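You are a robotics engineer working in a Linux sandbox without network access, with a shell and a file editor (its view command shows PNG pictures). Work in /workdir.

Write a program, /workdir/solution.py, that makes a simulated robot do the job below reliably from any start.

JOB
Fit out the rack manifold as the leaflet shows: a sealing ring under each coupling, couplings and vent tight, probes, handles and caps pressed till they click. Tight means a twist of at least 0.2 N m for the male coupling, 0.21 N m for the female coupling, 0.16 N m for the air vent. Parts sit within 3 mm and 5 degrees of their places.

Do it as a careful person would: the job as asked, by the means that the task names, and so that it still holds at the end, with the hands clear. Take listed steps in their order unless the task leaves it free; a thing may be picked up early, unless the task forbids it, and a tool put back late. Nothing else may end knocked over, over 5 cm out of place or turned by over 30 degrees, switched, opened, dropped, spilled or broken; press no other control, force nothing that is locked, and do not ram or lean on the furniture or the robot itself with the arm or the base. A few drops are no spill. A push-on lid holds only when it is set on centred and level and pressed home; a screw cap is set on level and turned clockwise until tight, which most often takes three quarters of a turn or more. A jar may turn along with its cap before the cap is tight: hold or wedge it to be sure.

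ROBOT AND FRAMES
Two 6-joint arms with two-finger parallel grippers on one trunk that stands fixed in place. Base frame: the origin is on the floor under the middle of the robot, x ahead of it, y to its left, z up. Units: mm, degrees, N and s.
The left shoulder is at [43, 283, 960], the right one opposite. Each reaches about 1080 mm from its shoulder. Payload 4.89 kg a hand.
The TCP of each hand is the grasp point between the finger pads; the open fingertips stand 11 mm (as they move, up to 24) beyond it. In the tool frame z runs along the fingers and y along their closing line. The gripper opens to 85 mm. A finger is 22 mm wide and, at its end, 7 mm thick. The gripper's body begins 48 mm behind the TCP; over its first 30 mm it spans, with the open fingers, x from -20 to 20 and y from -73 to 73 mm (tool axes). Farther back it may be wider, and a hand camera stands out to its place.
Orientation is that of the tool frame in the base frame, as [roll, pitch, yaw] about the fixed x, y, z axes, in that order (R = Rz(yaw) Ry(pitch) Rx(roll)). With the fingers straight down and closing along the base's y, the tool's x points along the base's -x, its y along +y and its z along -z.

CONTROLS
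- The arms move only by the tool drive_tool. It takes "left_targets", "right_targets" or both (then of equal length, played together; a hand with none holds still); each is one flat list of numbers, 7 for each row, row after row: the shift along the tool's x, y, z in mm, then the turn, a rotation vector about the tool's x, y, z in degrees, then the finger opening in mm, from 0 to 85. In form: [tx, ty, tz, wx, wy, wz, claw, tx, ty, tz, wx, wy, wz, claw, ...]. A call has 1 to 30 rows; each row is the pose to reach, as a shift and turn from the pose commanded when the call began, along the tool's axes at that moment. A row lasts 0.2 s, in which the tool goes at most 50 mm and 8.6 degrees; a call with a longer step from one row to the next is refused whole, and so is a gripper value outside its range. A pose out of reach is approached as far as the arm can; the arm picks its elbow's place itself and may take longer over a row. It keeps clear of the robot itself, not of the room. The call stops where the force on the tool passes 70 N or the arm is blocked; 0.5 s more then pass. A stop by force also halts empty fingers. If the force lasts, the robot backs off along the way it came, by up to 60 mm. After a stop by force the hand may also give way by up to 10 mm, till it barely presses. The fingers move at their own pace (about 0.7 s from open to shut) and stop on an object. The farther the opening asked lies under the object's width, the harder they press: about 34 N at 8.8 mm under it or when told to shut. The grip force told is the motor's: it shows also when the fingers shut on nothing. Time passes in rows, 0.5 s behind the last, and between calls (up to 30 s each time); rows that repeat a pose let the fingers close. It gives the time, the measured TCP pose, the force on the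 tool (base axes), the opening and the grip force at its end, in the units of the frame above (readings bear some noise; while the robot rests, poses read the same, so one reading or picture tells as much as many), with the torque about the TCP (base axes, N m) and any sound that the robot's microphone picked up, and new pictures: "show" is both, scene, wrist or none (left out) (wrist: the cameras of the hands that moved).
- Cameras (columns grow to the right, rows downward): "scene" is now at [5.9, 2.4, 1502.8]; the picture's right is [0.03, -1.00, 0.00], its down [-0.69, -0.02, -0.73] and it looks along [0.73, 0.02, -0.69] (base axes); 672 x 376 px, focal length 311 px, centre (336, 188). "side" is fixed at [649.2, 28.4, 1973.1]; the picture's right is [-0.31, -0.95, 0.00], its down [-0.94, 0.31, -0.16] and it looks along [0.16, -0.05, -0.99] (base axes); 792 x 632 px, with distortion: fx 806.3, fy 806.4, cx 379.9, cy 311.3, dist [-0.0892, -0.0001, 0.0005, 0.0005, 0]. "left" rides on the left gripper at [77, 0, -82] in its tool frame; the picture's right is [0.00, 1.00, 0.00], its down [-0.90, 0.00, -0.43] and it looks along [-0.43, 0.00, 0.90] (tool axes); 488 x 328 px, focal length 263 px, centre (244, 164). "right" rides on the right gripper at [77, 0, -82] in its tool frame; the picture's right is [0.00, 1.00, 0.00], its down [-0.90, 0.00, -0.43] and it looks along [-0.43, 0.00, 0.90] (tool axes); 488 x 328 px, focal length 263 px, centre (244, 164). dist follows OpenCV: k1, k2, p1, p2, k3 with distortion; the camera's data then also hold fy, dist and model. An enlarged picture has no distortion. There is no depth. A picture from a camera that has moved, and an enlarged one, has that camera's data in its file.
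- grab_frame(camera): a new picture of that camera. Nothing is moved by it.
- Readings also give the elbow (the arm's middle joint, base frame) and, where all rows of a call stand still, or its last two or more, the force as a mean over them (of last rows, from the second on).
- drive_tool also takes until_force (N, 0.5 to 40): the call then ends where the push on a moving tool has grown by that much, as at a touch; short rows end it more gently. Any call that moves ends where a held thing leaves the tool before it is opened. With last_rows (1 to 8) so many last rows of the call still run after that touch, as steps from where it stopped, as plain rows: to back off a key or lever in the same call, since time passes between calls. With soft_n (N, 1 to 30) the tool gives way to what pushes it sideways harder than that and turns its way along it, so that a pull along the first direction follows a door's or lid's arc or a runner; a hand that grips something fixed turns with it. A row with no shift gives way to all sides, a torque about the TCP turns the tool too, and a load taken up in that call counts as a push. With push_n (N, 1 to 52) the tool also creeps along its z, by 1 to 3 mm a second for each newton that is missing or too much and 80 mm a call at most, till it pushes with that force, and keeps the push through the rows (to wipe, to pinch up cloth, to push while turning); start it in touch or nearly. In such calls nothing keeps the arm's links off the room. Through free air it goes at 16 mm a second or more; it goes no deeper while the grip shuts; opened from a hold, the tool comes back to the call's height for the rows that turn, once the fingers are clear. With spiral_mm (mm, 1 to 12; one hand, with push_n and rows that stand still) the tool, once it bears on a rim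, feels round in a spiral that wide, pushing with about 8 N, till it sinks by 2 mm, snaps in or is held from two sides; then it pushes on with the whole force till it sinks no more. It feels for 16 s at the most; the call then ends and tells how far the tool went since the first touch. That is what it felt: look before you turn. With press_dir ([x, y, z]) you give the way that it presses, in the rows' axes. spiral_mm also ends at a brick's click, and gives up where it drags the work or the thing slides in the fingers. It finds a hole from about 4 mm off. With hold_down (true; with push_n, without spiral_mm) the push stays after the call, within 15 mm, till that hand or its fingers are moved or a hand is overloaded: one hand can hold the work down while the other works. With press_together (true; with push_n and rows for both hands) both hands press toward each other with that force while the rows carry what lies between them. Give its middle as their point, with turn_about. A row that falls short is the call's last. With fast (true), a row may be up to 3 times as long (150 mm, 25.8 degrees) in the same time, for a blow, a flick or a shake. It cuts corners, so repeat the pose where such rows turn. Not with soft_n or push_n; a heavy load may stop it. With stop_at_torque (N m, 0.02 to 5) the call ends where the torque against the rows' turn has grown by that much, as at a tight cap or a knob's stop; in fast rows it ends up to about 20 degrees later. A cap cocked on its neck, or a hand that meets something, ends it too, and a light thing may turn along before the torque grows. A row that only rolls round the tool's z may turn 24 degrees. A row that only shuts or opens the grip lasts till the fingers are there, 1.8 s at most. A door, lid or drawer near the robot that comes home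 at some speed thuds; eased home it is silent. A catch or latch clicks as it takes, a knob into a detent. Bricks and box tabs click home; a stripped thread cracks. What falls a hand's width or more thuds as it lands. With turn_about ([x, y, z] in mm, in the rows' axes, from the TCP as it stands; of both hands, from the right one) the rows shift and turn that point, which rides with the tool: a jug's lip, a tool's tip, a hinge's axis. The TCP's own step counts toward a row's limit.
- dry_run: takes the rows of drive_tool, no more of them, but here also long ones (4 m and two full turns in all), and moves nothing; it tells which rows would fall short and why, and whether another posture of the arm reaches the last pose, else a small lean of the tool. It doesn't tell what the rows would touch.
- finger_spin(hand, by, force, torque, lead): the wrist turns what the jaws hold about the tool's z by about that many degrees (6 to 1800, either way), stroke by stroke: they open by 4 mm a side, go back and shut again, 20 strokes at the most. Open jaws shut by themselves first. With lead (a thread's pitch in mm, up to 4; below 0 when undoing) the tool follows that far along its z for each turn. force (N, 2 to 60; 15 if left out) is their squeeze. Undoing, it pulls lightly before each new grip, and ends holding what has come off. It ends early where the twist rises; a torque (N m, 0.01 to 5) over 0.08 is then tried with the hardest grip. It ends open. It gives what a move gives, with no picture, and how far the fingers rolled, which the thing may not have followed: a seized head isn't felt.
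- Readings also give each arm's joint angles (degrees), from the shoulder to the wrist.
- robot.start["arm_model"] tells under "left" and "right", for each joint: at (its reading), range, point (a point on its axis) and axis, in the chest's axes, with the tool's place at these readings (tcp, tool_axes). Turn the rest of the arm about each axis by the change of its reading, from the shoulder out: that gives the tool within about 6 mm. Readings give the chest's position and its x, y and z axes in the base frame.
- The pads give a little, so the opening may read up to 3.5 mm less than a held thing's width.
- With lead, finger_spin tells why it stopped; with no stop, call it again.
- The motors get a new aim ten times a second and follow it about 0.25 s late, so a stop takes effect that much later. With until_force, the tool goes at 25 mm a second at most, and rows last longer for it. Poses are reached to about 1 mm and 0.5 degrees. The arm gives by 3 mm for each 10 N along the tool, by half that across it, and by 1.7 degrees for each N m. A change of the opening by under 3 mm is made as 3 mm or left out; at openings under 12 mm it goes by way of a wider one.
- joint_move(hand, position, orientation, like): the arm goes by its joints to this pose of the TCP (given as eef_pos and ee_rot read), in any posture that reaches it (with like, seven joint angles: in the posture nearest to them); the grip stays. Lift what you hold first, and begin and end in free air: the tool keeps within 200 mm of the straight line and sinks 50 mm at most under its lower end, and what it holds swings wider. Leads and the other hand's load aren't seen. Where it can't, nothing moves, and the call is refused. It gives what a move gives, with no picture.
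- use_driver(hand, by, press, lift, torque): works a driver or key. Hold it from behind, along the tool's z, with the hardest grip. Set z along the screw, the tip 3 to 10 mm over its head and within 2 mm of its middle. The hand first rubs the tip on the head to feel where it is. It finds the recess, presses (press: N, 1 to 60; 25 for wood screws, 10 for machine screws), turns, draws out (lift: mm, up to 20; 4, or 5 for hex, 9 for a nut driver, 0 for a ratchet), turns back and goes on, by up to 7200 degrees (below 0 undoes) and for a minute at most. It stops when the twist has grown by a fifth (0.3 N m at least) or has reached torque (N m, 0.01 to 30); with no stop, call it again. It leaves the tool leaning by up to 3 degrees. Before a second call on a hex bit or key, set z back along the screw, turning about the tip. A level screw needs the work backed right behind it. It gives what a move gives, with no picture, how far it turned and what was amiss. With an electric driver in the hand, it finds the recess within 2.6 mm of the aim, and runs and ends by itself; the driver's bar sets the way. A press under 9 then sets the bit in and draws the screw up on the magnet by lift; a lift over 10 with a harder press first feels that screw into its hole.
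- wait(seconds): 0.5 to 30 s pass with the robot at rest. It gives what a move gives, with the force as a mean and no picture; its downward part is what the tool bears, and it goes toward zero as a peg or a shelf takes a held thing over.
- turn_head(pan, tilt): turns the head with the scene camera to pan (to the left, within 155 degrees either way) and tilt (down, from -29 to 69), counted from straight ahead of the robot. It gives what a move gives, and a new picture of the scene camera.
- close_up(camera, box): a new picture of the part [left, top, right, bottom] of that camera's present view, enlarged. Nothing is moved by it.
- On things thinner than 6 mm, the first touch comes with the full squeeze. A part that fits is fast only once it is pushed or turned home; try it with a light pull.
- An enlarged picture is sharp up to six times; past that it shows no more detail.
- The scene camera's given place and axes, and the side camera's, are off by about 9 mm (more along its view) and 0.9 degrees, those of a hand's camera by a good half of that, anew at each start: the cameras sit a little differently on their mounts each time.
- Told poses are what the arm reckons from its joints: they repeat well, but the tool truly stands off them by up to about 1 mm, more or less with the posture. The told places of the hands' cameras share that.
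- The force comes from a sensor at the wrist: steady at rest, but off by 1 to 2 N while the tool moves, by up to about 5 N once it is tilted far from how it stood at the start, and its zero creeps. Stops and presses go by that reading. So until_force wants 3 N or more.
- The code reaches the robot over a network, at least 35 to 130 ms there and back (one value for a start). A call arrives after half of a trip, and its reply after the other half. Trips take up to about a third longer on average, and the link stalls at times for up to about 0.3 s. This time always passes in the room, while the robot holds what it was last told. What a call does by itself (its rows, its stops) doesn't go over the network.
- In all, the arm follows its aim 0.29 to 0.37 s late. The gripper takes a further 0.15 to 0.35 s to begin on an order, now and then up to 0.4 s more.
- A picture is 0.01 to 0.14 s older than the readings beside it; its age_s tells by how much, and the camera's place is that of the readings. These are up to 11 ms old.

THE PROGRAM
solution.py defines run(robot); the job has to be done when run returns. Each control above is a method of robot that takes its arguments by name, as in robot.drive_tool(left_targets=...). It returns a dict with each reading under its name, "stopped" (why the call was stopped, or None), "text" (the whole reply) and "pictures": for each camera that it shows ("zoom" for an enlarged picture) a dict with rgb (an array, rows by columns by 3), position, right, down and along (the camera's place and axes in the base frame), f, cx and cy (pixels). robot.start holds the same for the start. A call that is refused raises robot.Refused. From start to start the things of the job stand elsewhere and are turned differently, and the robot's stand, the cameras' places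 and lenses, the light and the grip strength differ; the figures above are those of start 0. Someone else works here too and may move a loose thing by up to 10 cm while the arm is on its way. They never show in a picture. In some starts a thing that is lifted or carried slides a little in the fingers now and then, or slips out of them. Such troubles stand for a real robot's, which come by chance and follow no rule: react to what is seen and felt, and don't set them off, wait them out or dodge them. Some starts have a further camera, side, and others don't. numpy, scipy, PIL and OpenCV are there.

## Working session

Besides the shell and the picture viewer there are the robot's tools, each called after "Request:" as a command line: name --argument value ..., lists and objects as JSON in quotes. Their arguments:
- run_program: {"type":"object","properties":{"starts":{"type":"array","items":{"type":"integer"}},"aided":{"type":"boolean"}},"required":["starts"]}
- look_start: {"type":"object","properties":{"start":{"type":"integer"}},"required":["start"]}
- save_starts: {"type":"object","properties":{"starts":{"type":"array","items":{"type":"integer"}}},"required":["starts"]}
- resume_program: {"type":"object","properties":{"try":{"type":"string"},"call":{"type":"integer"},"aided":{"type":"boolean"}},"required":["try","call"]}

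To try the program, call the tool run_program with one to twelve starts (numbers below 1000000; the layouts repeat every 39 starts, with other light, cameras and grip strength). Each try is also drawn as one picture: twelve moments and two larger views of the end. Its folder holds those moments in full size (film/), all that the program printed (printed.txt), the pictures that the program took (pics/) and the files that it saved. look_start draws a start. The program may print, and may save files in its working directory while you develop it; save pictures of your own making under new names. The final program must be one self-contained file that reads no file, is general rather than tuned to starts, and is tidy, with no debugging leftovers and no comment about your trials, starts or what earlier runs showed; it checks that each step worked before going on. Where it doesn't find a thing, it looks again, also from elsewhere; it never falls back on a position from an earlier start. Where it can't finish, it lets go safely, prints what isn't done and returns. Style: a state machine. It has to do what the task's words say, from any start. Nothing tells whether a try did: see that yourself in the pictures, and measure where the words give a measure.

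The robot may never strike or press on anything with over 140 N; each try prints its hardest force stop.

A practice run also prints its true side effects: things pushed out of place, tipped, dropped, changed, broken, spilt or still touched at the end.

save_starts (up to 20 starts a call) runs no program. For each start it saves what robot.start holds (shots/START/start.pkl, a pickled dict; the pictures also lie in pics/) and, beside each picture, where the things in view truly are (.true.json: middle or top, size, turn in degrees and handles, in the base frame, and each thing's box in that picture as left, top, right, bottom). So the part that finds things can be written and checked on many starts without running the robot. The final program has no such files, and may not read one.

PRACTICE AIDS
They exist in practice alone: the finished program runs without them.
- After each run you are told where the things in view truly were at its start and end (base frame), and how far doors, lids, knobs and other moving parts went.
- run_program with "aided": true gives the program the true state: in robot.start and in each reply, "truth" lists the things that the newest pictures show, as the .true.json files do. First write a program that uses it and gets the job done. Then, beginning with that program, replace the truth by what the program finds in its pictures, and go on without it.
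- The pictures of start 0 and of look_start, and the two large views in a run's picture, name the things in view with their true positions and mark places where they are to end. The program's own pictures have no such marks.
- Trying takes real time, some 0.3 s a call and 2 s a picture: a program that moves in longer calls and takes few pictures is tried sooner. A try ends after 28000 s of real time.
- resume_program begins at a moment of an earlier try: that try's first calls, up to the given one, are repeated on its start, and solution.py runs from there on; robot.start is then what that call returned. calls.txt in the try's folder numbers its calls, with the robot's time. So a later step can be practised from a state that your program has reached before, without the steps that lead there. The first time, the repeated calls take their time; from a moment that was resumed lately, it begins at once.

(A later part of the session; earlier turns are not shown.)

```bash
cd /workdir && cat src/h_arm.py
```

```text
# ---------------------------------------------------------------------------
# The robot's arms and cameras
# ---------------------------------------------------------------------------

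class Setback(Exception):
    """A step did not work out; the state machine decides how to go on."""


class Upset(Setback):
    """A setback which shows that the table is not as it was surveyed."""


class Link:
    """Passes calls to the robot, keeps its newest readings and notes a click."""

    def __init__(self, robot):
        self.robot = robot
        self.readings = dict(robot.start)
        self.has_clicked = False

    def call(self, control, **arguments):
        try:
            reply = getattr(self.robot, control)(**arguments)
        except self.robot.Refused as refusal:
            raise Setback(f"{control} was refused: {refusal}") from None
        self.readings.update(reply)
        self.has_clicked |= "snap" in str(reply.get("heard"))
        if DEBUG and reply.get("heard"): log('  heard', reply["heard"])
        return reply


class Camera:
    def __init__(self, link, name):
        self.link, self.name = link, name
        self.mount = np.eye(4)
        self.whole = View(link.robot.start["pictures"][name])
        self.balance = colour_balance(self.whole.rgb)

    def told(self):
        return self.whole.told

    def develop(self, picture):
        return View(picture, self.mount, self.balance)

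    def outlook(self, told=None):
        """The camera's whole field as it stands now, without taking a picture."""
        view = copy.copy(self.whole)
        view.told, view.mount = self.told() if told is None else told, self.mount
        return view

    def picture(self):
        return self.develop(self.link.call("grab_frame", camera=self.name)["pictures"][self.name])

    def close_up(self, point, height):
        """An enlarged picture that covers this many mm round the point."""
        view = self.outlook()
        share = np.clip(height * view.scale(point) / view.size[1], 1 / 6, 1.0)
        if share > 0.9:
            return self.picture()
        half = view.size * share / 2
        centre = np.clip(view.project(point) + 0.5, half, view.size - half)
        box = np.clip(np.r_[centre - half, centre + half], 0, np.r_[view.size, view.size])
        reply = self.link.call("close_up", camera=self.name, box=box.tolist())
        return self.develop(reply["pictures"]["zoom"])


class HandCamera(Camera):
    def __init__(self, link, arm):
        super().__init__(link, arm.name)
        self.arm = arm
        self.in_tool = inverse(arm.pose) @ self.whole.told

    def told(self):
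        return self.arm.pose @ self.in_tool

    def develop(self, picture):
        view, opening = super().develop(picture), round(min(self.arm.opening, 85))
        view.told = self.arm.corrected(view.told @ inverse(self.in_tool)) @ self.in_tool
        tool = view.told @ inverse(self.in_tool)
        view.gripper = [Thing("hand", shape, tool) for shape in (finger_shape(opening), link_shape(opening))]
        if self.arm.load:
            view.gripper.append(Thing("load", self.arm.load.shape, tool @ self.arm.load.pose))
        return view


class Arm:
    """The aim is the commanded pose. The arm's own reckoning is corrected by an offset and, for each span, a height."""

    ROW_MM, ROW_DEGREES, ROWS = 46.0, 8.2, 30
    GIVE = 0.3

    def __init__(self, link, name, world):
        self.link, self.name, self.world = link, name, world
        self.load, self.grip_width, self.lead = None, 0.0, 0.0
        self.offset, self.heights = np.zeros(2), {}
        self.sign = 1.0 if name == "left" else -1.0
        self.model = Kinematics(link.readings["arm_model"][name], np.array(link.readings["chest position"]))
        self.base = self.model.base * self.model.mirror
        self.aim, self.claw = self.pose, min(self.opening, 85.0)
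        self.camera = HandCamera(link, self)

    def reading(self, what):
        return np.array(self.link.readings[f"{self.name}_{what}"], float)

    @property
    def pose(self):
        rotation = Rotation.from_euler("xyz", self.reading("ee_rot"), degrees=True)
        return self.corrected(pose(self.reading("eef_pos"), rotation.as_matrix()))

    def span(self, point):
        return norm((point - self.base)[..., :2])

    def inward(self, T):
        return unit((self.base - T[:3, 3]) * (1, 1, 0))

    def corrected(self, T, sign=1.0):
        """A pose of the arm's own reckoning in the common frame, or with the other sign the reverse."""
        height = np.interp(self.span(T[:3, 3]), *zip(*sorted(self.heights.items()))) if self.heights else 0.0
        return shifted(T, sign * np.r_[self.offset, height])

    def correct(self, point, shift):
        """Learns that the hand stands this much off its reckoning at this point."""
        told = self.corrected(self.aim, -1)
        self.offset = self.offset + shift[:2]
        self.heights[self.span(point)] = self.corrected(pose(point))[2, 3] - point[2] + shift[2]
        self.aim = self.corrected(told)

    @property
    def opening(self):
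        return float(self.reading("opening"))

    @property
    def force(self):
        return self.reading("ft_force")

    def act(self, control, **arguments):
        """A control that moves the hand by itself."""
        reply = self.link.call(control, hand=self.name, **arguments)
        self.aim, self.claw = self.pose, min(self.opening, 85.0)
        return reply

    def astray(self):
        """Whether the hand's position, and whether its turn, differ from the aim by more than the arm gives."""
        miss, give = untwist(inverse(self.aim) @ self.pose), self.GIVE * max(norm(self.force) - 3, 0)
        return norm(miss[:3]) > 2.0 + give + self.lead, norm(miss[3:]) > 1.0 + give

    def drive(self, poses, claw=None, **options):
        """Plays these poses as rows; returns why they were stopped, or None."""
        self.claw = self.claw if claw is None else float(np.clip(claw, 0, 85))
        poses = list(poses)
        while True:
            rows = [untwist(inverse(self.corrected(self.aim, -1)) @ self.corrected(p, -1)) for p in poses[:self.ROWS]]
            count = next((k for k, row in enumerate(rows) if k and norm(row[3:]) > 150), len(rows))
            targets = np.c_[rows[:count], np.full(count, self.claw)].ravel().tolist()
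            stop = self.link.call("drive_tool", **{f"{self.name}_targets": targets}, **options)["stopped"]
            self.aim, poses = poses[count - 1], poses[count:]
            self.lead *= norm(rows[count - 1][:3]) < 12
            if stop:
                self.aim = self.pose
                return stop
            if "push_n" in options:
                self.aim = pose(self.pose[:3, 3] - self.GIVE * options["push_n"] * EZ, self.aim[:3, :3])
                return None
            if any(self.astray()):
                self.rest()
                goal, (shifted_off, turned_off) = self.aim, self.astray()
                self.aim = pose((self.pose if shifted_off else goal)[:3, 3],
                                (self.pose if turned_off else goal)[:3, :3])
                if len(self.rows_to(self.aim, goal, 15.0)) > 1:
                    return "it fell short of its goal"
            if not poses:
                return None
            poses = self.rows_to(self.aim, poses[0]) + poses[1:]

    def play(self, rows, claw=None):
        """Rows through free air, until the hand rests at the last of them."""
        goal = rows[-1]
        for _ in range(3):
            stop = self.drive(rows + [goal], claw)
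            if stop:
                trouble = Upset if "force" in stop or "blocked" in stop else Setback
                raise trouble(f"the {self.name} arm was stopped: {stop}")
            if np.allclose(self.aim, goal):
                return
            rows = self.rows_to(self.aim, goal)
        raise Setback(f"the {self.name} arm does not reach its goal")

    def push(self, force, rows=5, **options):
        """Presses straight down with this force, then eases off; returns why it was stopped, or None."""
        stop = self.drive([self.aim] * rows, push_n=force, press_dir=(-self.aim[2, :3]).tolist(), **options)
        if not stop:
            self.drive([shifted(self.aim, self.GIVE * force * EZ)])
        return stop

    def press(self, force):
        """Presses down and lifts off again; returns why it was stopped, or None.

        It gives way sideways, since the arm's bending would push the work outward.
        """
        start = self.pose
        stop = self.drive([self.aim] * 8, push_n=force, press_dir=(-self.aim[2, :3]).tolist(), soft_n=1)
        if not stop:
            self.aim = shifted(self.pose, force * (0.1 * self.inward(start) - 0.5 * EZ))
        if DEBUG: log('  press', force, 'z %.1f' % self.pose[2, 3], self.force, untwist(inverse(start) @ self.pose))
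        lifted = shifted(start, (self.pose[2, 3] - start[2, 3] + 2) * EZ)
        self.drive([lifted] * 3)
        self.aim = self.pose
        self.settle(lifted)
        return stop

    def rows_to(self, start, goal, step=ROW_MM):
        change = untwist(inverse(start) @ goal)
        count = math.ceil(max(norm(change[:3]) / step, norm(change[3:]) / self.ROW_DEGREES, 1) - 0.01)
        return [start @ twist(change * k / count) for k in range(1, count + 1)]

    def rows_through(self, goals, step=ROW_MM):
        rows = [self.aim]
        for goal in goals:
            rows += self.rows_to(rows[-1], goal, step)
        return rows[1:]

    def glide(self, *goals, claw=None, step=ROW_MM):
        self.play(self.rows_through(goals, step), claw)

    def swing(self, start, goal):
        """Poses from start to goal with the joints moving evenly."""
        first, last = self.model.solve(start)[0], self.model.solve(goal)[0]
        change = untwist(inverse(start) @ goal)
        count = math.ceil(max(norm(change[:3]) / self.ROW_MM, norm(change[3:]) / self.ROW_DEGREES, 1))
        while True:
            rows = [self.model.forward(first + (last - first) * k / count) for k in range(count + 1)]
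            steps = np.array([untwist(inverse(a) @ b) for a, b in zip(rows, rows[1:])])
            excess = max(norm(steps[:, :3]).max() / self.ROW_MM, norm(steps[:, 3:]).max() / self.ROW_DEGREES)
            if excess <= 1:
                return rows[1:]
            count = max(count + 1, int(count * excess))

    def settle(self, goal):
        """Goes to the goal and works the arm's slack out as far as it can, by giving the aim a lead."""
        if norm(self.aim[:3, 3] - goal[:3, 3]) > 0.01:
            self.glide(goal)
        for _ in range(3):
            miss = untwist(inverse(self.pose) @ goal)
            if norm(miss[:3]) > 0.5 or norm(miss[3:]) > 0.5:
                self.lead += 0.5 * norm(miss[:3])
                self.play([self.aim @ twist(0.5 * miss)])

    def feel(self, goal, force, step=4.0):
        """Goes toward the goal until it touches something; tells whether it did."""
        start = self.aim
        stop = self.drive(self.rows_to(start, goal, step), until_force=force)
        if stop and "force" not in stop:
            raise Setback(f"the {self.name} arm was stopped: {stop}")
        if stop and "row's line" in stop:
            way = goal[:3, 3] - start[:3, 3]
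            self.aim = blend(start, goal, (self.pose[:3, 3] - start[:3, 3]) @ way / (way @ way))
        return bool(stop)

    def over(self, height):
        """The pose this much over the aim; where the arm's reach ends, it lies a little inward."""
        T = shifted(self.aim, height * EZ)
        return shifted(T, np.clip(3 - self.model.solve(T)[1], 0, height / 2) * self.inward(T))

    def rise(self, height, step=25.0):
        self.glide(self.over(height), step=step)

    def within_reach(self, T):
        """The pose drawn toward the arm's base until the arm reaches it."""
        poses = shifted(T, np.outer(np.arange(0, 300, 3.0), self.inward(T)))
        return poses[self.model.reaches(poses, 15).argmax()]

    def set_claw(self, opening):
        self.drive([self.aim] * 2, opening)
        return self.opening

    def rest(self):
        self.link.call("wait", seconds=0.5)

    def room(self, poses, opening, things, load=None, spacing=14.0, fingers=True, table=True):
        """The least distance of the arm, its hand and a load from the table and the things, for each pose."""
        shapes = [hand_shape(), link_shape(round(opening))] + [finger_shape(round(opening))] * fingers
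        points = [shape.skin(spacing) for shape in shapes]
        points += [apply(load.pose, load.shape.skin(spacing / 2))] if load else []
        placed = carried(poses, np.vstack(points))
        joints = self.model.solve(poses)[2]
        along = np.array([(1, 0, 0, 0), (0, 1, 0, 0), (0, 0, 1, 0),
                          (0, 0, 0.8, 0.2), (0, 0, 0.6, 0.4), (0, 0, 0.3, 0.7)])
        links = self.world.clearance(along @ joints, things, 95.0) - 68
        hand = (self.world.clearance if table else self.world.gaps)(placed, things)
        return np.minimum(hand.min(-1), links.min(-1))

    def lifted(self, T):
        """Poses within reach over this one, from the lowest up."""
        for height in (0, 50, 100, 170, 260):
            options = [shifted(T, height * EZ + back * self.inward(T)) for back in (0, 30, 70, 130) if back <= height]
            yield from itertools.islice((option for option in options if self.model.reaches(option, 4, 1)), 1)

    def route(self, start, goal, opening):
        """Rows from start to goal that keep clear of everything, or None."""
        things = self.world.known()
        room = lambda rows: self.room(rows, opening, things, self.load, 22.0).min()
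        ends = []
        for T in (start, goal):
            least = min(room([T]) - 1.5, 4.0)
            ends.append([top for top in self.lifted(T) if room(self.rows_to(T, top, 8.0)) > least] or [T])
        for a, b in sorted(itertools.product(*ends), key=lambda ab: ab[0][2, 3] + ab[1][2, 3]):
            rows = self.swing(a, b)
            halves = [blend(p, q, 0.5) for p, q in zip([a] + rows, rows)]
            needed = 18.0 if len(rows) > 3 else min(18.0, room([a, b]) - 2)
            if self.model.reaches(np.array(rows), 2, 1).all() and room(rows + halves) > needed:
                up = self.rows_to(start, a) + [a] if norm(a[:3, 3] - start[:3, 3]) > 1 else []
                down = [b] + self.rows_to(b, goal) if norm(b[:3, 3] - goal[:3, 3]) > 1 else []
                return up + rows + down
        return None

    def travel(self, goal, claw=None):
        """Goes to a free pose by a way that touches nothing."""
        opening = max(self.opening, claw or 0.0)
        rows = self.route(self.aim, goal, opening)
        if rows is None:
            home = fingers_down((520, 300 * self.sign, self.world.level + 300))
            legs = self.route(self.aim, home, opening), self.route(home, goal, opening)
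            if None in legs:
                raise Setback(f"no free way for the {self.name} arm")
            rows = legs[0] + legs[1]
        self.play(rows + [goal] * 2, claw)
        if norm(self.force) > 14:
            raise Upset(f"the {self.name} hand has come to bear on something")

    def park(self):
        goal = fingers_down((400, 600 * self.sign, self.world.level + 270))
        if norm(self.pose[:3, 3] - goal[:3, 3]) > 20:
            self.travel(goal, None if self.load else 85)

    def effort(self, poses, start=None):
        """Roughly the seconds that it takes to get to these poses."""
        start = self.aim if start is None else start
        turned = abs(self.model.solve(poses)[0] - self.model.solve(start)[0]).max(-1)
        return np.maximum(turned / 40, norm(np.asarray(poses)[..., :3, 3] - start[:3, 3]) / 230)

    def vantage(self, point, distance, apart_from=(), ignoring=()):
        """A pose from which the camera looks down at the point, well apart from the given eyes."""
        camera = self.camera.in_tool @ self.camera.mount
        out = unit((point - self.base) * (1, 1, 0))
        leans = [turn(np.cross(out, EZ), a) @ turn(out, b) for a, b in
                 ((0, 0), (-12, 0), (12, 0), (25, 0), (38, 0), (0, 18), (0, -18), (25, 18), (25, -18))]
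        turns = np.array([lean @ frame(-EZ, heading(yaw)) for lean in leans for yaw in range(0, 360, 30)])
        aims = unit([(u, v, 1) for u in (-0.3, 0, 0.3) for v in (-0.25, -0.05)])
        rays = np.einsum("nij,aj->nai", turns @ camera[:3, :3], aims).reshape(-1, 3)
        poses = np.tile(np.eye(4), (len(rays), 1, 1))
        poses[:, :3, :3] = np.repeat(turns, len(aims), 0)
        poses[:, :3, 3] = point - rays * distance - poses[:, :3, :3] @ camera[:3, 3]
        cost = (np.degrees(np.arccos(-rays[:, 2])) / 16) ** 2 + self.effort(poses)
        for eye in apart_from:
            cost += (np.maximum(32 - np.degrees(np.arccos((rays @ unit(point - eye)).clip(-1, 1))), 0) / 4) ** 2
        things = self.world.known(*ignoring)
        lines = point - rays[:, None] * np.arange(15, 130, 8.0)[:, None]
        cost += 0.5 * np.maximum(16 - self.world.gaps(lines, things).min(1), 0)
        for k in np.argsort(np.where(self.model.reaches(poses, 12), cost, np.inf))[:60]:
            if self.model.reaches(poses[k], 12) and self.room([poses[k]], 85, self.world.known(), self.load, 22.0) > 12:
                return poses[k]
        raise Setback(f"the {self.name} arm finds no place to look from")

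    def look(self, point, distance, height, apart_from=(), ignoring=()):
        """Goes and takes a picture that covers this many mm round the point."""
        goal = self.vantage(point, distance, apart_from, ignoring)
        self.travel(goal, None if self.load else 85)
        return self.camera.close_up(point, height)
```

```bash
cd /workdir && cat src/l_handling.py src/m_mounting.py
```

```text
# ---------------------------------------------------------------------------
# Taking parts and setting them down
# ---------------------------------------------------------------------------

def look_before_taking(arm, part):
    """Makes sure that the part is still there; an upright one is measured once more."""
    view = arm.camera.close_up(part.middle, 2 * part.shape.radius + 35)
    sights = arm.world.sights([view], part.middle, part)
    if not sights or judge(part.shape, part.pose, sights)[1] < 0.3:
        return
    upright = part.pose[2, 2] > 0.9999
    T = refine(part.shape, part.pose, sights, FLAT) if upright else arm.world.settle(part, part.pose, sights)[0]
    quality, seen = judge(part.shape, T, sights)
    moved = norm(view.project(apply(T, part.shape.middle)) - view.project(part.middle)) / view.scale(part.middle)
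    if DEBUG: log('  pre-grasp', part.name, 'q %.2f seen %.2f moved %.1f' % (quality, seen, moved), 'turn %.1f' % angle_between(T[:3, 2], part.pose[:3, 2]))
    if quality < 0.25 or moved > 3 or angle_between(T[:3, 2], part.pose[:3, 2]) > 10:
        raise Setback(f"the {part.name} is not where it was")
    if upright and seen > 0.7:
        part.pose = T


def still_holds(arm):
    return arm.load is not None and abs(arm.opening - arm.grip_width) < 4 and arm.reading("finger_force") > 6


def fit_load(part, before, tool, view):
    """The pose of a held part in one picture; it keeps the known pose unless another fits clearly better."""
    sights = [(view, hidden_from(view, apply(before, part.shape.middle), []))]
    closing = tool[:3, 1]
    axes = frame(before[:3, 2], closing) if abs(before[:3, 2] @ closing) < 0.5 else tool[:3, :3]
    shape = probe("steel") if part.kind is PROBE else part.shape
    coaxial = abs(before[:3, 2] @ tool[:3, 2]) > 0.995
    slack = (2, 0.5, 3, 1.5, 5, 15)
    near = refine(shape, before, sights, (0.4, 0.3, 3, 0.05, 0.05, 15) if coaxial else slack, (2, 1.5, 1), axes)
    far = refine(shape, before, sights, slack, (5, 4, 3, 2, 1.5, 1), axes)
    qualities = [judge(shape, T, sights)[0] for T in (near, far)]
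    T = far if qualities[1] > qualities[0] + 0.12 else near
    ends = [(0, 0, 0), (0, 0, part.shape.high[2])]
    shift = norm(view.project(apply(T, ends)) - view.project(apply(before, ends))).max() / view.scale(T[:3, 3])
    if DEBUG: log('  in hand', part.name, 'q %.2f near %.2f far %.2f' % (judge(shape, before, sights)[0], *qualities), 'shift %.1f' % shift, (apply(T, part.shape.middle) - apply(before, part.shape.middle)) @ tool[:3, :3], 'axis', (T[:3, 2] - before[:3, 2]) @ tool[:3, :3] * 57.3); keep('hand', view, part, before, T, tool)
    return T if max(qualities) > 0.3 and shift > (2.6 if part.kind in RINGS else 1.7) else before


def measure_load(arm, part):
    """Looks at the held part and brings its pose in the hand up to date; tells whether it had slid."""
    if not still_holds(arm):
        raise Setback(f"the {part.name} has slipped")
    view = arm.camera.close_up(apply(arm.pose @ arm.load.pose, part.shape.middle), 2 * part.shape.radius + 20)
    tool, before = view.gripper[0].pose, view.gripper.pop().pose
    T = fit_load(part, before, tool, view)
    arm.load.pose = inverse(tool) @ T
    return T is not before


def feel_support(arm, T):
    """Touches the surface under the open fingers; returns how much higher it lies than was thought."""
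    world = arm.world
    corners = finger_shape(round(arm.opening)).skin(3.0)
    tips = apply(T, corners[corners[:, 2] > corners[:, 2].max() - 0.1])
    drops = np.arange(-1, 14, 0.1)
    under = world.clearance(tips - drops[:, None, None] * EZ, world.known()).min(1) <= 0
    drop = drops[under.argmax()]
    if under.any() and arm.feel(shifted(T, -(drop + 3) * EZ), 4, 1.2):
        error = arm.pose[2, 3] - T[2, 3] + drop
        if DEBUG: log('  support', 'drop %.1f error %.1f' % (drop, error))
        return error if abs(error) < 3 else 0.0
    return 0.0


def take(arm, part, pick):
    arm.travel(shifted(part.pose @ pick.grip, 60 * pick.way_out), pick.opening)
    look_before_taking(arm, part)
    T = part.pose @ pick.grip
    above, is_thin = shifted(T, 60 * pick.way_out), part.kind in RINGS
    part.failed_closings.append(T[:3, 1])
    arm.glide(shifted(T, 40 * pick.way_out))
    if arm.feel(shifted(T, 2 * is_thin * EZ), 7, 5.0):
        if DEBUG: log('  met', arm.pose[:3, 3] - T[:3, 3], arm.force)
        arm.glide(above)
        raise Setback(f"the fingers met something on their way to the {part.name}")
    if is_thin:
        part.pose = shifted(part.pose, feel_support(arm, T) * EZ)
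        tips = apply(pick.grip, finger_shape(round(pick.hold.width)).corners)[:, 2].min()
        T = shifted(part.pose @ pick.grip, -max(tips + 0.4, 0) * EZ)
    arm.settle(T)
    width = arm.set_claw(pick.hold.width - (2 if is_thin else 9))
    if is_thin and arm.reading("finger_force") < 6:
        width = arm.set_claw(pick.hold.width - 6)
    if DEBUG: log('  grip', part.name, 'width', width, 'of', pick.hold.width, 'force', arm.reading('finger_force'), 'tilt %.0f' % angle_between(T[:3, 2], -EZ), 'cost %.1f' % pick.cost, 'patch on pad', apply(inverse(pick.grip), pick.hold.middle) - (0, 0, finger_tip(pick.hold.width)), 'miss', (arm.pose - T)[:3, 3])
    held = inverse(arm.pose) @ part.pose
    held[1, 3] -= apply(held, pick.hold.middle)[1]
    if not -3.5 < width - pick.hold.width < 2 or arm.reading("finger_force") < 6:
        fault = f"the fingers did not close on the {part.name}"
    else:
        arm.load, arm.grip_width = Thing(part.name, part.shape, held), width
        before = part.pose
        part.lose(part.middle)
        if not arm.feel(shifted(T, 10 * pick.way_out), 10, 4.0):
            part.failed_closings.clear()
            arm.glide(above, step=25.0)
            measure_load(arm, part)
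            return
        arm.glide(T)
        arm.load, part.pose, fault = None, before, f"the {part.name} is stuck"
    arm.set_claw(pick.opening)
    arm.glide(above)
    raise Setback(fault)


def let_go(arm, part, gap=7.0):
    """Opens the fingers and takes them straight up, clear of the part."""
    part.pose, arm.load = arm.pose @ arm.load.pose, None
    arm.set_claw(min(arm.opening + 2 * gap, 85))
    top = apply(part.pose, part.shape.corners)[:, 2].max()
    arm.rise(8, 8.0)
    arm.rise(max(top + 32 - arm.aim[2, 3], 10))


def set_down(arm, part, pick, spots):
    """Sets the held part down on one of the spots, the way the pick meant it to rest if it can."""
    grip = inverse(arm.load.pose)
    ups = pick.up, resting_ups(part, grip[None], Rest.LYING)[0], unit(-grip[:3, 2])
    place = next(filter(None, (best_place(arm, part, pick.hold, grip, up, spots, arm.aim) for up in ups)), None)
    if place is None:
        raise Setback(f"there is no place to set the {part.name} down")
    T = place[0]
    arm.travel(shifted(T, 35 * EZ))
    if measure_load(arm, part):
        T = pose(T[:3, 3], (T @ inverse(grip) @ inverse(arm.load.pose))[:3, :3])
        arm.glide(shifted(T, 35 * EZ))
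    if arm.feel(shifted(T, 5 * EZ), 7, 5.0) and arm.pose[2, 3] - T[2, 3] > 12:
        arm.rise(30)
        raise Upset(f"something is in the way of the {part.name}")
    touched = arm.feel(shifted(T, -4 * EZ), 3.5, 1.0)
    if DEBUG: log('  set down', part.name, touched, 'dz %.1f' % (arm.pose[2, 3] - T[2, 3]), 'F', arm.force, 'tilt %.0f' % angle_between(T[:3, 2], -EZ), T[:3, 3])
    let_go(arm, part)
    part.times_laid += 1
    if part.kind in RINGS:
        part.pose = next(part.resting(*part.middle[:2], arm.world.level))


def slide(arm, part, T, shift):
    """Bears lightly on the part with the closed fingertips and draws it along the table."""
    arm.travel(shifted(T, 30 * EZ), 0)
    touched = arm.feel(shifted(T, 6 * EZ), 4, 4.0) or arm.feel(shifted(T, -3 * EZ), 4, 1.0)
    if DEBUG: log('  slide', part.name, touched, arm.pose[:3, 3] - T[:3, 3], shift, 'tilt %.0f' % angle_between(T[:3, 2], -EZ), arm.force)
    if touched:
        arm.glide(shifted(arm.aim, -1.5 * EZ))
        arm.feel(shifted(arm.aim, shift), 15, 4.0)
        if DEBUG: log('  slid', arm.pose[:3, 3] - T[:3, 3], arm.force)
        part.lose(part.middle + (arm.pose - T)[:3, 3] * (1, 1, 0))
        part.failed_closings.clear()
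    arm.rise(30)
    if not touched:
        raise Setback(f"the fingertips have missed the {part.name}")


def abandon(arm, part):
    """Lowers the held part onto whatever is under it and lets it go there."""
    arm.feel(shifted(arm.aim, (arm.world.level - arm.aim[2, 3]) * EZ), 5, 5.0)
    let_go(arm, part)
    part.lose(part.middle)


# ---------------------------------------------------------------------------
# Working on the manifold
# ---------------------------------------------------------------------------

ABSENT = -3.0


def spare_reach(arm, points):
    """How many mm farther the arm could reach with its fingers down at working height over these points."""
    tools = shifted(fingers_down((0, 0, arm.world.level + 165)), np.asarray(points) * (1, 1, 0))
    return arm.model.solve(tools)[1]


@dataclass
class Drag:
    """The hand takes a bar at the grip, tips the manifold by the tilt, a motion in the base frame, and shifts it."""
    arm: Arm
    grip: np.ndarray
    tilt: np.ndarray
    shift: np.ndarray
    in_the_way: list


def bar_grips(arms, failed):
    """The arms and poses in which one of the bars can be taken, leaving out the places on it that have failed."""
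    world = arms[0].world
    M = world.manifold.pose
    places = [(x, y, 24 + finger_tip(36)) for x in (-119, -66, 6, 63, 113) for y in BAR_Y.values()]
    poses = [fingers_down(apply(M, place), side * M[:3, 1]) for place in places for side in (1, -1)
             if all(norm(place - other) > 10 for other in failed)]
    ways = [(arm, shifted(T, np.outer((0, 60), EZ))) for arm in arms for T in poses]
    return [(arm, way[0]) for arm, way in ways
            if arm.model.reaches(way, 10).all() and arm.room(way, 54, world.known(), spacing=6.0).min() > 3]


def tilts(manifold, grips):
    """The ways to tip the manifold over an edge of its feet, as (other edge's rise, motion, grips that bear it)."""
    corners, middle = apply(manifold.pose, FOOTPRINT), manifold.pose[:3, 3]
    for first, second, third, _ in (np.roll(corners, k, 0) for k in range(4)):
        edge, inward = second - first, third - second
        bearing_grips = []
        for arm, T in grips:
            lever, weight_lever = (T[:3, 3] - first) @ unit(inward), (middle - first) @ unit(inward)
            if lever > weight_lever + 30:
                foot = middle + (middle - T[:3, 3]) * weight_lever / (lever - weight_lever)
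                bearing_grips += [(arm, T)] * bool(-0.15 < (foot - first) @ edge / (edge @ edge) < 1.15)
        for rise in (30, 55, 75) if bearing_grips else ():
            R = turn(edge, math.degrees(math.asin(rise / norm(inward))))
            tilt = pose(first - R @ first, R)
            if apply(tilt @ manifold.pose, manifold.shape.corners)[:, 2].min() > first[2] - 0.5:
                yield rise, tilt, bearing_grips


def stages(T, tilt, shift):
    """The poses that this one passes while the manifold is tipped, shifted and let down."""
    tipping = np.array([blend(T, tilt @ T, share) for share in (0, 0.3, 0.6)])
    return np.concatenate([tipping, shifted(tilt @ T, np.outer(np.linspace(0, 1, 12), shift)), shifted(tipping, shift)])


def drag_grip(grips, tilt, shift):
    """The grip out of these that turns the manifold least in this motion, as (lever, arm, pose), or None."""
    def lever(arm, T):
        return abs(np.cross(T[:3, 3] - arm.world.manifold.pose[:3, 3], unit(shift))[2])

    for arm, T in sorted(grips, key=lambda grip: lever(*grip) + 3 * grip[0].effort(grip[1])):
        way = np.concatenate([stages(T, tilt, shift)[[3, 9, 14, 15]], [shifted(T, shift + 60 * EZ)]])
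        if arm.model.reaches(way, 10).all() and arm.room(way, 54, arm.world.fixtures).min() > 3:
            return lever(arm, T), arm, T
    return None


def plan_drag(arms, ports, trapped, failed):
    """The easiest drag that leaves these ports within reach and a part that is trapped by the manifold in the open."""
    world = arms[0].world
    manifold, shifts, grips = world.manifold, level_shifts(180, 10.0), bar_grips(arms, failed)
    places = np.array([world.place(port) for port in ports]) + shifts[:, None]
    spare = np.max([spare_reach(arm, places) for arm in arms], 0).min(1)
    costs = norm(shifts) + 8 * np.clip(28 - spare, 0, 40)
    skins = {thing: apply(thing.pose, thing.shape.skin(6.0 if isinstance(thing, Part) else 15.0))
             for thing in world.fixtures + world.loose() if thing.pose is not None}
    for part in (part for part in world.loose() if part in skins):
        costs += 1.2 * np.minimum(40 - world.gaps(part.middle - shifts, [manifold], 40.0), 30)
    ways = [(0, np.eye(4), grips)]
    if trapped:
        room = world.gaps(skins[trapped] - shifts[:, None], [manifold], 60.0).min(1)
        costs += np.where(room > 30, 3 * (60 - room), np.inf)
        ways += tilts(manifold, grips)
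    else:
        costs[spare < 12] = np.inf
    tolls = {thing: 300 if thing is trapped else 60 if isinstance(thing, Part) else 1000 for thing in skins}
    needed = {thing: min(world.gaps(skin, [manifold]).min() - 0.5, 4.0) for thing, skin in skins.items()}
    options = [(costs[k] + 1.5 * rise, shifts[k], *way) for k in np.argsort(costs)[:250] for rise, *way in ways]
    best, bound = None, math.inf
    for cost, shift, tilt, usable in sorted(options, key=lambda option: option[0]):
        if cost >= bound:
            break
        relative, met = manifold.pose @ np.linalg.inv(stages(manifold.pose, tilt, shift)), []
        for thing in sorted(skins, key=tolls.get, reverse=True):
            if cost < bound and world.gaps(carried(relative, skins[thing]), [manifold], 5.0).min() < needed[thing]:
                cost, met = cost + tolls[thing], met + [thing]
        grip = drag_grip(usable, tilt, shift) if cost < bound else None
        if grip and cost + grip[0] / 2 < bound:
            in_the_way = [part for part in met if part in world.parts and part is not trapped]
            best, bound = Drag(*grip[1:], tilt, shift, in_the_way), cost + grip[0] / 2
    if best is None:
        raise Setback("there is no way to shift the manifold")
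    return best


def drag_manifold(drag):
    """Carries the drag out and measures where the manifold has got to."""
    arm, T, is_tipped = drag.arm, drag.grip, not np.allclose(drag.tilt, np.eye(4))
    manifold, before = arm.world.manifold, arm.world.manifold.middle
    arm.travel(shifted(T, 60 * EZ), 54)
    if arm.feel(T, 7, 5.0):
        raise Upset("the fingers met something on their way to the bar")
    arm.set_claw(26)
    if arm.reading("finger_force") > 6:
        if is_tipped:
            arm.feel(shifted(drag.tilt @ T, 4 * EZ), 35, 4.0)
        start = arm.pose[:3, 3]
        arm.feel(shifted(arm.aim, drag.shift), 35, 4.0)
        moved = (arm.pose[:3, 3] - start) * (1, 1, 0)
        if is_tipped:
            arm.feel(shifted(T, moved), 35, 3.0)
        arm.world.move_manifold(shifted(manifold.pose, moved))
    arm.set_claw(54)
    arm.rise(65)
    find_manifold(arm)
    if norm(manifold.middle - before) < norm(drag.shift) / 4:
        raise Setback("the manifold did not come along")


def sight_place(arm, job, eyes):
    """Looks at the job's place; returns the view and how far off the place lies, or None if it doesn't show."""
    world, port = arm.world, job.port
    centre = world.place(port)
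    if job.kind in CAPS or job.kind is HANDLE:
        valve = Thing("valve", VALVE, world.manifold.pose @ pose((port.x, port.y, 0)))
        carrier = job.needs.part if job.kind in CAPS else valve
        view = arm.look(carrier.middle, 200, 70, eyes, [carrier])
        sights = [(view, hidden_from(view, carrier.middle, world.known(carrier, world.manifold)))]
        T, quality = find_upright(carrier.shape, carrier.pose, sights, 8, (0, 20, 40) if job.kind in CAPS else (0,))
        at = centre + T[:3, 3] - carrier.pose[:3, 3]
    else:
        view = arm.look(centre, 190, 2 * port.rims[1][0] + 24, eyes, [job.part])
        others = world.known(world.manifold, job.part, job.needs and job.needs.part)
        at, quality = find_rims(view, centre, port.rims, 7, hidden_from(view, centre, others))
    if DEBUG: log('  place', job, at - centre, 'q %.2f' % quality)
    return view, (at - centre) * (1, 1, 0) if quality > 0.3 else None


def locate_place(arm, job):
    """Corrects the manifold's position by a look at the job's place; a large correction needs a second look."""
    world, eyes, offsets = arm.world, [], [np.zeros(3)]
    for _ in range(3):
        view, offset = sight_place(arm, job, eyes)
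        eyes.append(view.eye)
        if offset is not None:
            if norm(offset) < 2.5 or any(norm(offset - other) < 1.5 for other in offsets):
                world.move_manifold(shifted(world.manifold.pose, offset))
                return view
            offsets.append(offset)
    raise Upset(f"the place for the {job} is not where it was")


def find_ring(world, job, view):
    """The pose of a ring that lies in or on this job's port and how far off its middle it is, or None and infinity."""
    seat, rings = world.manifold.pose @ job.seat, [part for part in world.parts if part.kind is job.kind]
    sights = [(view, hidden_from(view, seat[:3, 3], world.known(world.manifold, *rings)))]
    T, quality = find_upright(rings[0].shape, seat, sights, 14)
    offset = norm((T - seat)[:2, 3])
    if DEBUG: log('  ring', (T - seat)[:3, 3], 'q %.2f' % quality)
    return (T, offset) if quality > (0.15 if offset < RING_PLAY else 0.3) else (None, math.inf)


def insert(arm, job, part):
    """Lowers the held part into its place, feeling for the opening if it meets the rim."""
    world, hold = arm.world, part.kind.holds[0]
    for _ in range(3):
        grip = inverse(arm.load.pose)
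        fit = best_fit(arm, part, hold, grip, seats_of(world, job, hold, grip), arm.aim)
        if fit is None:
            raise Setback(f"there is no room to fit the {job}")
        T = fit[0]
        arm.travel(shifted(T, (job.depth + 16) * EZ))
        if not measure_load(arm, part):
            break
    else:
        raise Setback(f"the {part.name} keeps sliding in the fingers")
    if job.kind in RINGS:
        arm.settle(shifted(T, 3 * EZ))
        arm.feel(shifted(arm.aim, -5 * EZ), 3, 1.0)
        if DEBUG: log('  lowered', job, (arm.pose - T)[:3, 3])
        return
    arm.settle(shifted(T, (job.depth + 6) * EZ))
    arm.feel(shifted(arm.aim, -(job.depth + 8) * EZ), 4, 1.0)
    stop = None
    for spiral in ({}, {"spiral_mm": 4}, {"spiral_mm": 6}, None):
        left = arm.pose[2, 3] - T[2, 3]
        if DEBUG: log('  lowered', job, 'left %.1f of %.1f' % (left, job.depth), (arm.pose - T)[:2, 3], 'F', arm.force, (stop or '')[30:60])
        if left < (2.5 if job.kind is PROBE and not arm.link.has_clicked else -4.0):
            break
        if left < (job.depth - 1.2 if stop else 0.68 * job.depth):
            dragged = (arm.pose - T)[:3, 3] * (1, 1, 0)
            world.move_manifold(shifted(world.manifold.pose, dragged * (norm(dragged) > 3 and not stop)))
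            return
        if spiral is not None:
            stop = arm.push(10, 2 if spiral else 5, **spiral)
    arm.rise(job.depth + 15)
    raise Setback(f"the {job} does not go in")


def grip_in_place(arm, job, proud):
    """Sets the open fingers round a part that stands in its port."""
    world, part, hold = arm.world, job.part, job.kind.holds[0]
    seats = shifted(world.manifold.pose @ job.seat, proud * EZ) @ spins(10)
    fit = best_fit(arm, part, hold, top_grips(part, job.kind.tips)[0], seats, arm.aim)
    if fit is None:
        raise Setback(f"there is no room to take hold of the {job}")
    arm.travel(shifted(fit[0], 45 * EZ), hold.width + 12)
    if arm.feel(fit[0], 7, 5.0):
        raise Setback(f"the fingers met something on their way to the {job}")


def screw_home(arm, job):
    """Turns the part between the fingers until the twist says it is tight; a second try first undoes it a little."""
    if job.tries > 1:
        arm.act("finger_spin", by=-540, force=25, lead=-job.pitch)
    for _ in range(3):
        stop = arm.act("finger_spin", by=1800, force=25, torque=job.torque, lead=job.pitch)["stopped"]
        if DEBUG: log('  spin', stop, arm.link.readings.get('fingers rolled'), arm.link.readings.get('strokes'), 'z %.1f' % arm.pose[2, 3], 'open', arm.opening)
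        if stop:
            break
    arm.set_claw(job.kind.holds[0].width + 14)
    arm.rise(40)
    if "torque" not in (stop or ""):
        raise Setback(f"the {job} does not get tight")


def fingertips_at_home(arm, job):
    """The pose in which the closed fingertips rest on the job's part once it is home."""
    height = 20.0 if job.kind is HANDLE else job.part.shape.high[2]
    T = fingertips_on(arm, apply(arm.world.manifold.pose @ job.seat, height * EZ))
    if T is None:
        raise Setback(f"the fingertips do not reach the {job}")
    return T


def touch_top(arm, job):
    """Sets the closed fingertips on the part; returns how far it stands proud, under ABSENT if it isn't there."""
    T = fingertips_at_home(arm, job)
    arm.travel(shifted(T, (job.depth + 12) * EZ), 0)
    proud = touch_down(arm, T, job.depth + 4)
    if DEBUG: log('  top', job, 'proud %.1f' % proud)
    return proud


def press_home(arm, job):
    """Presses on with the fingertips, harder and harder, until the part clicks or they slip off it."""
    for force in (15, 25, 35, 45, 52) if job.kind is PROBE else (35, 45, 52):
        if arm.link.has_clicked or arm.press(force):
            return
```

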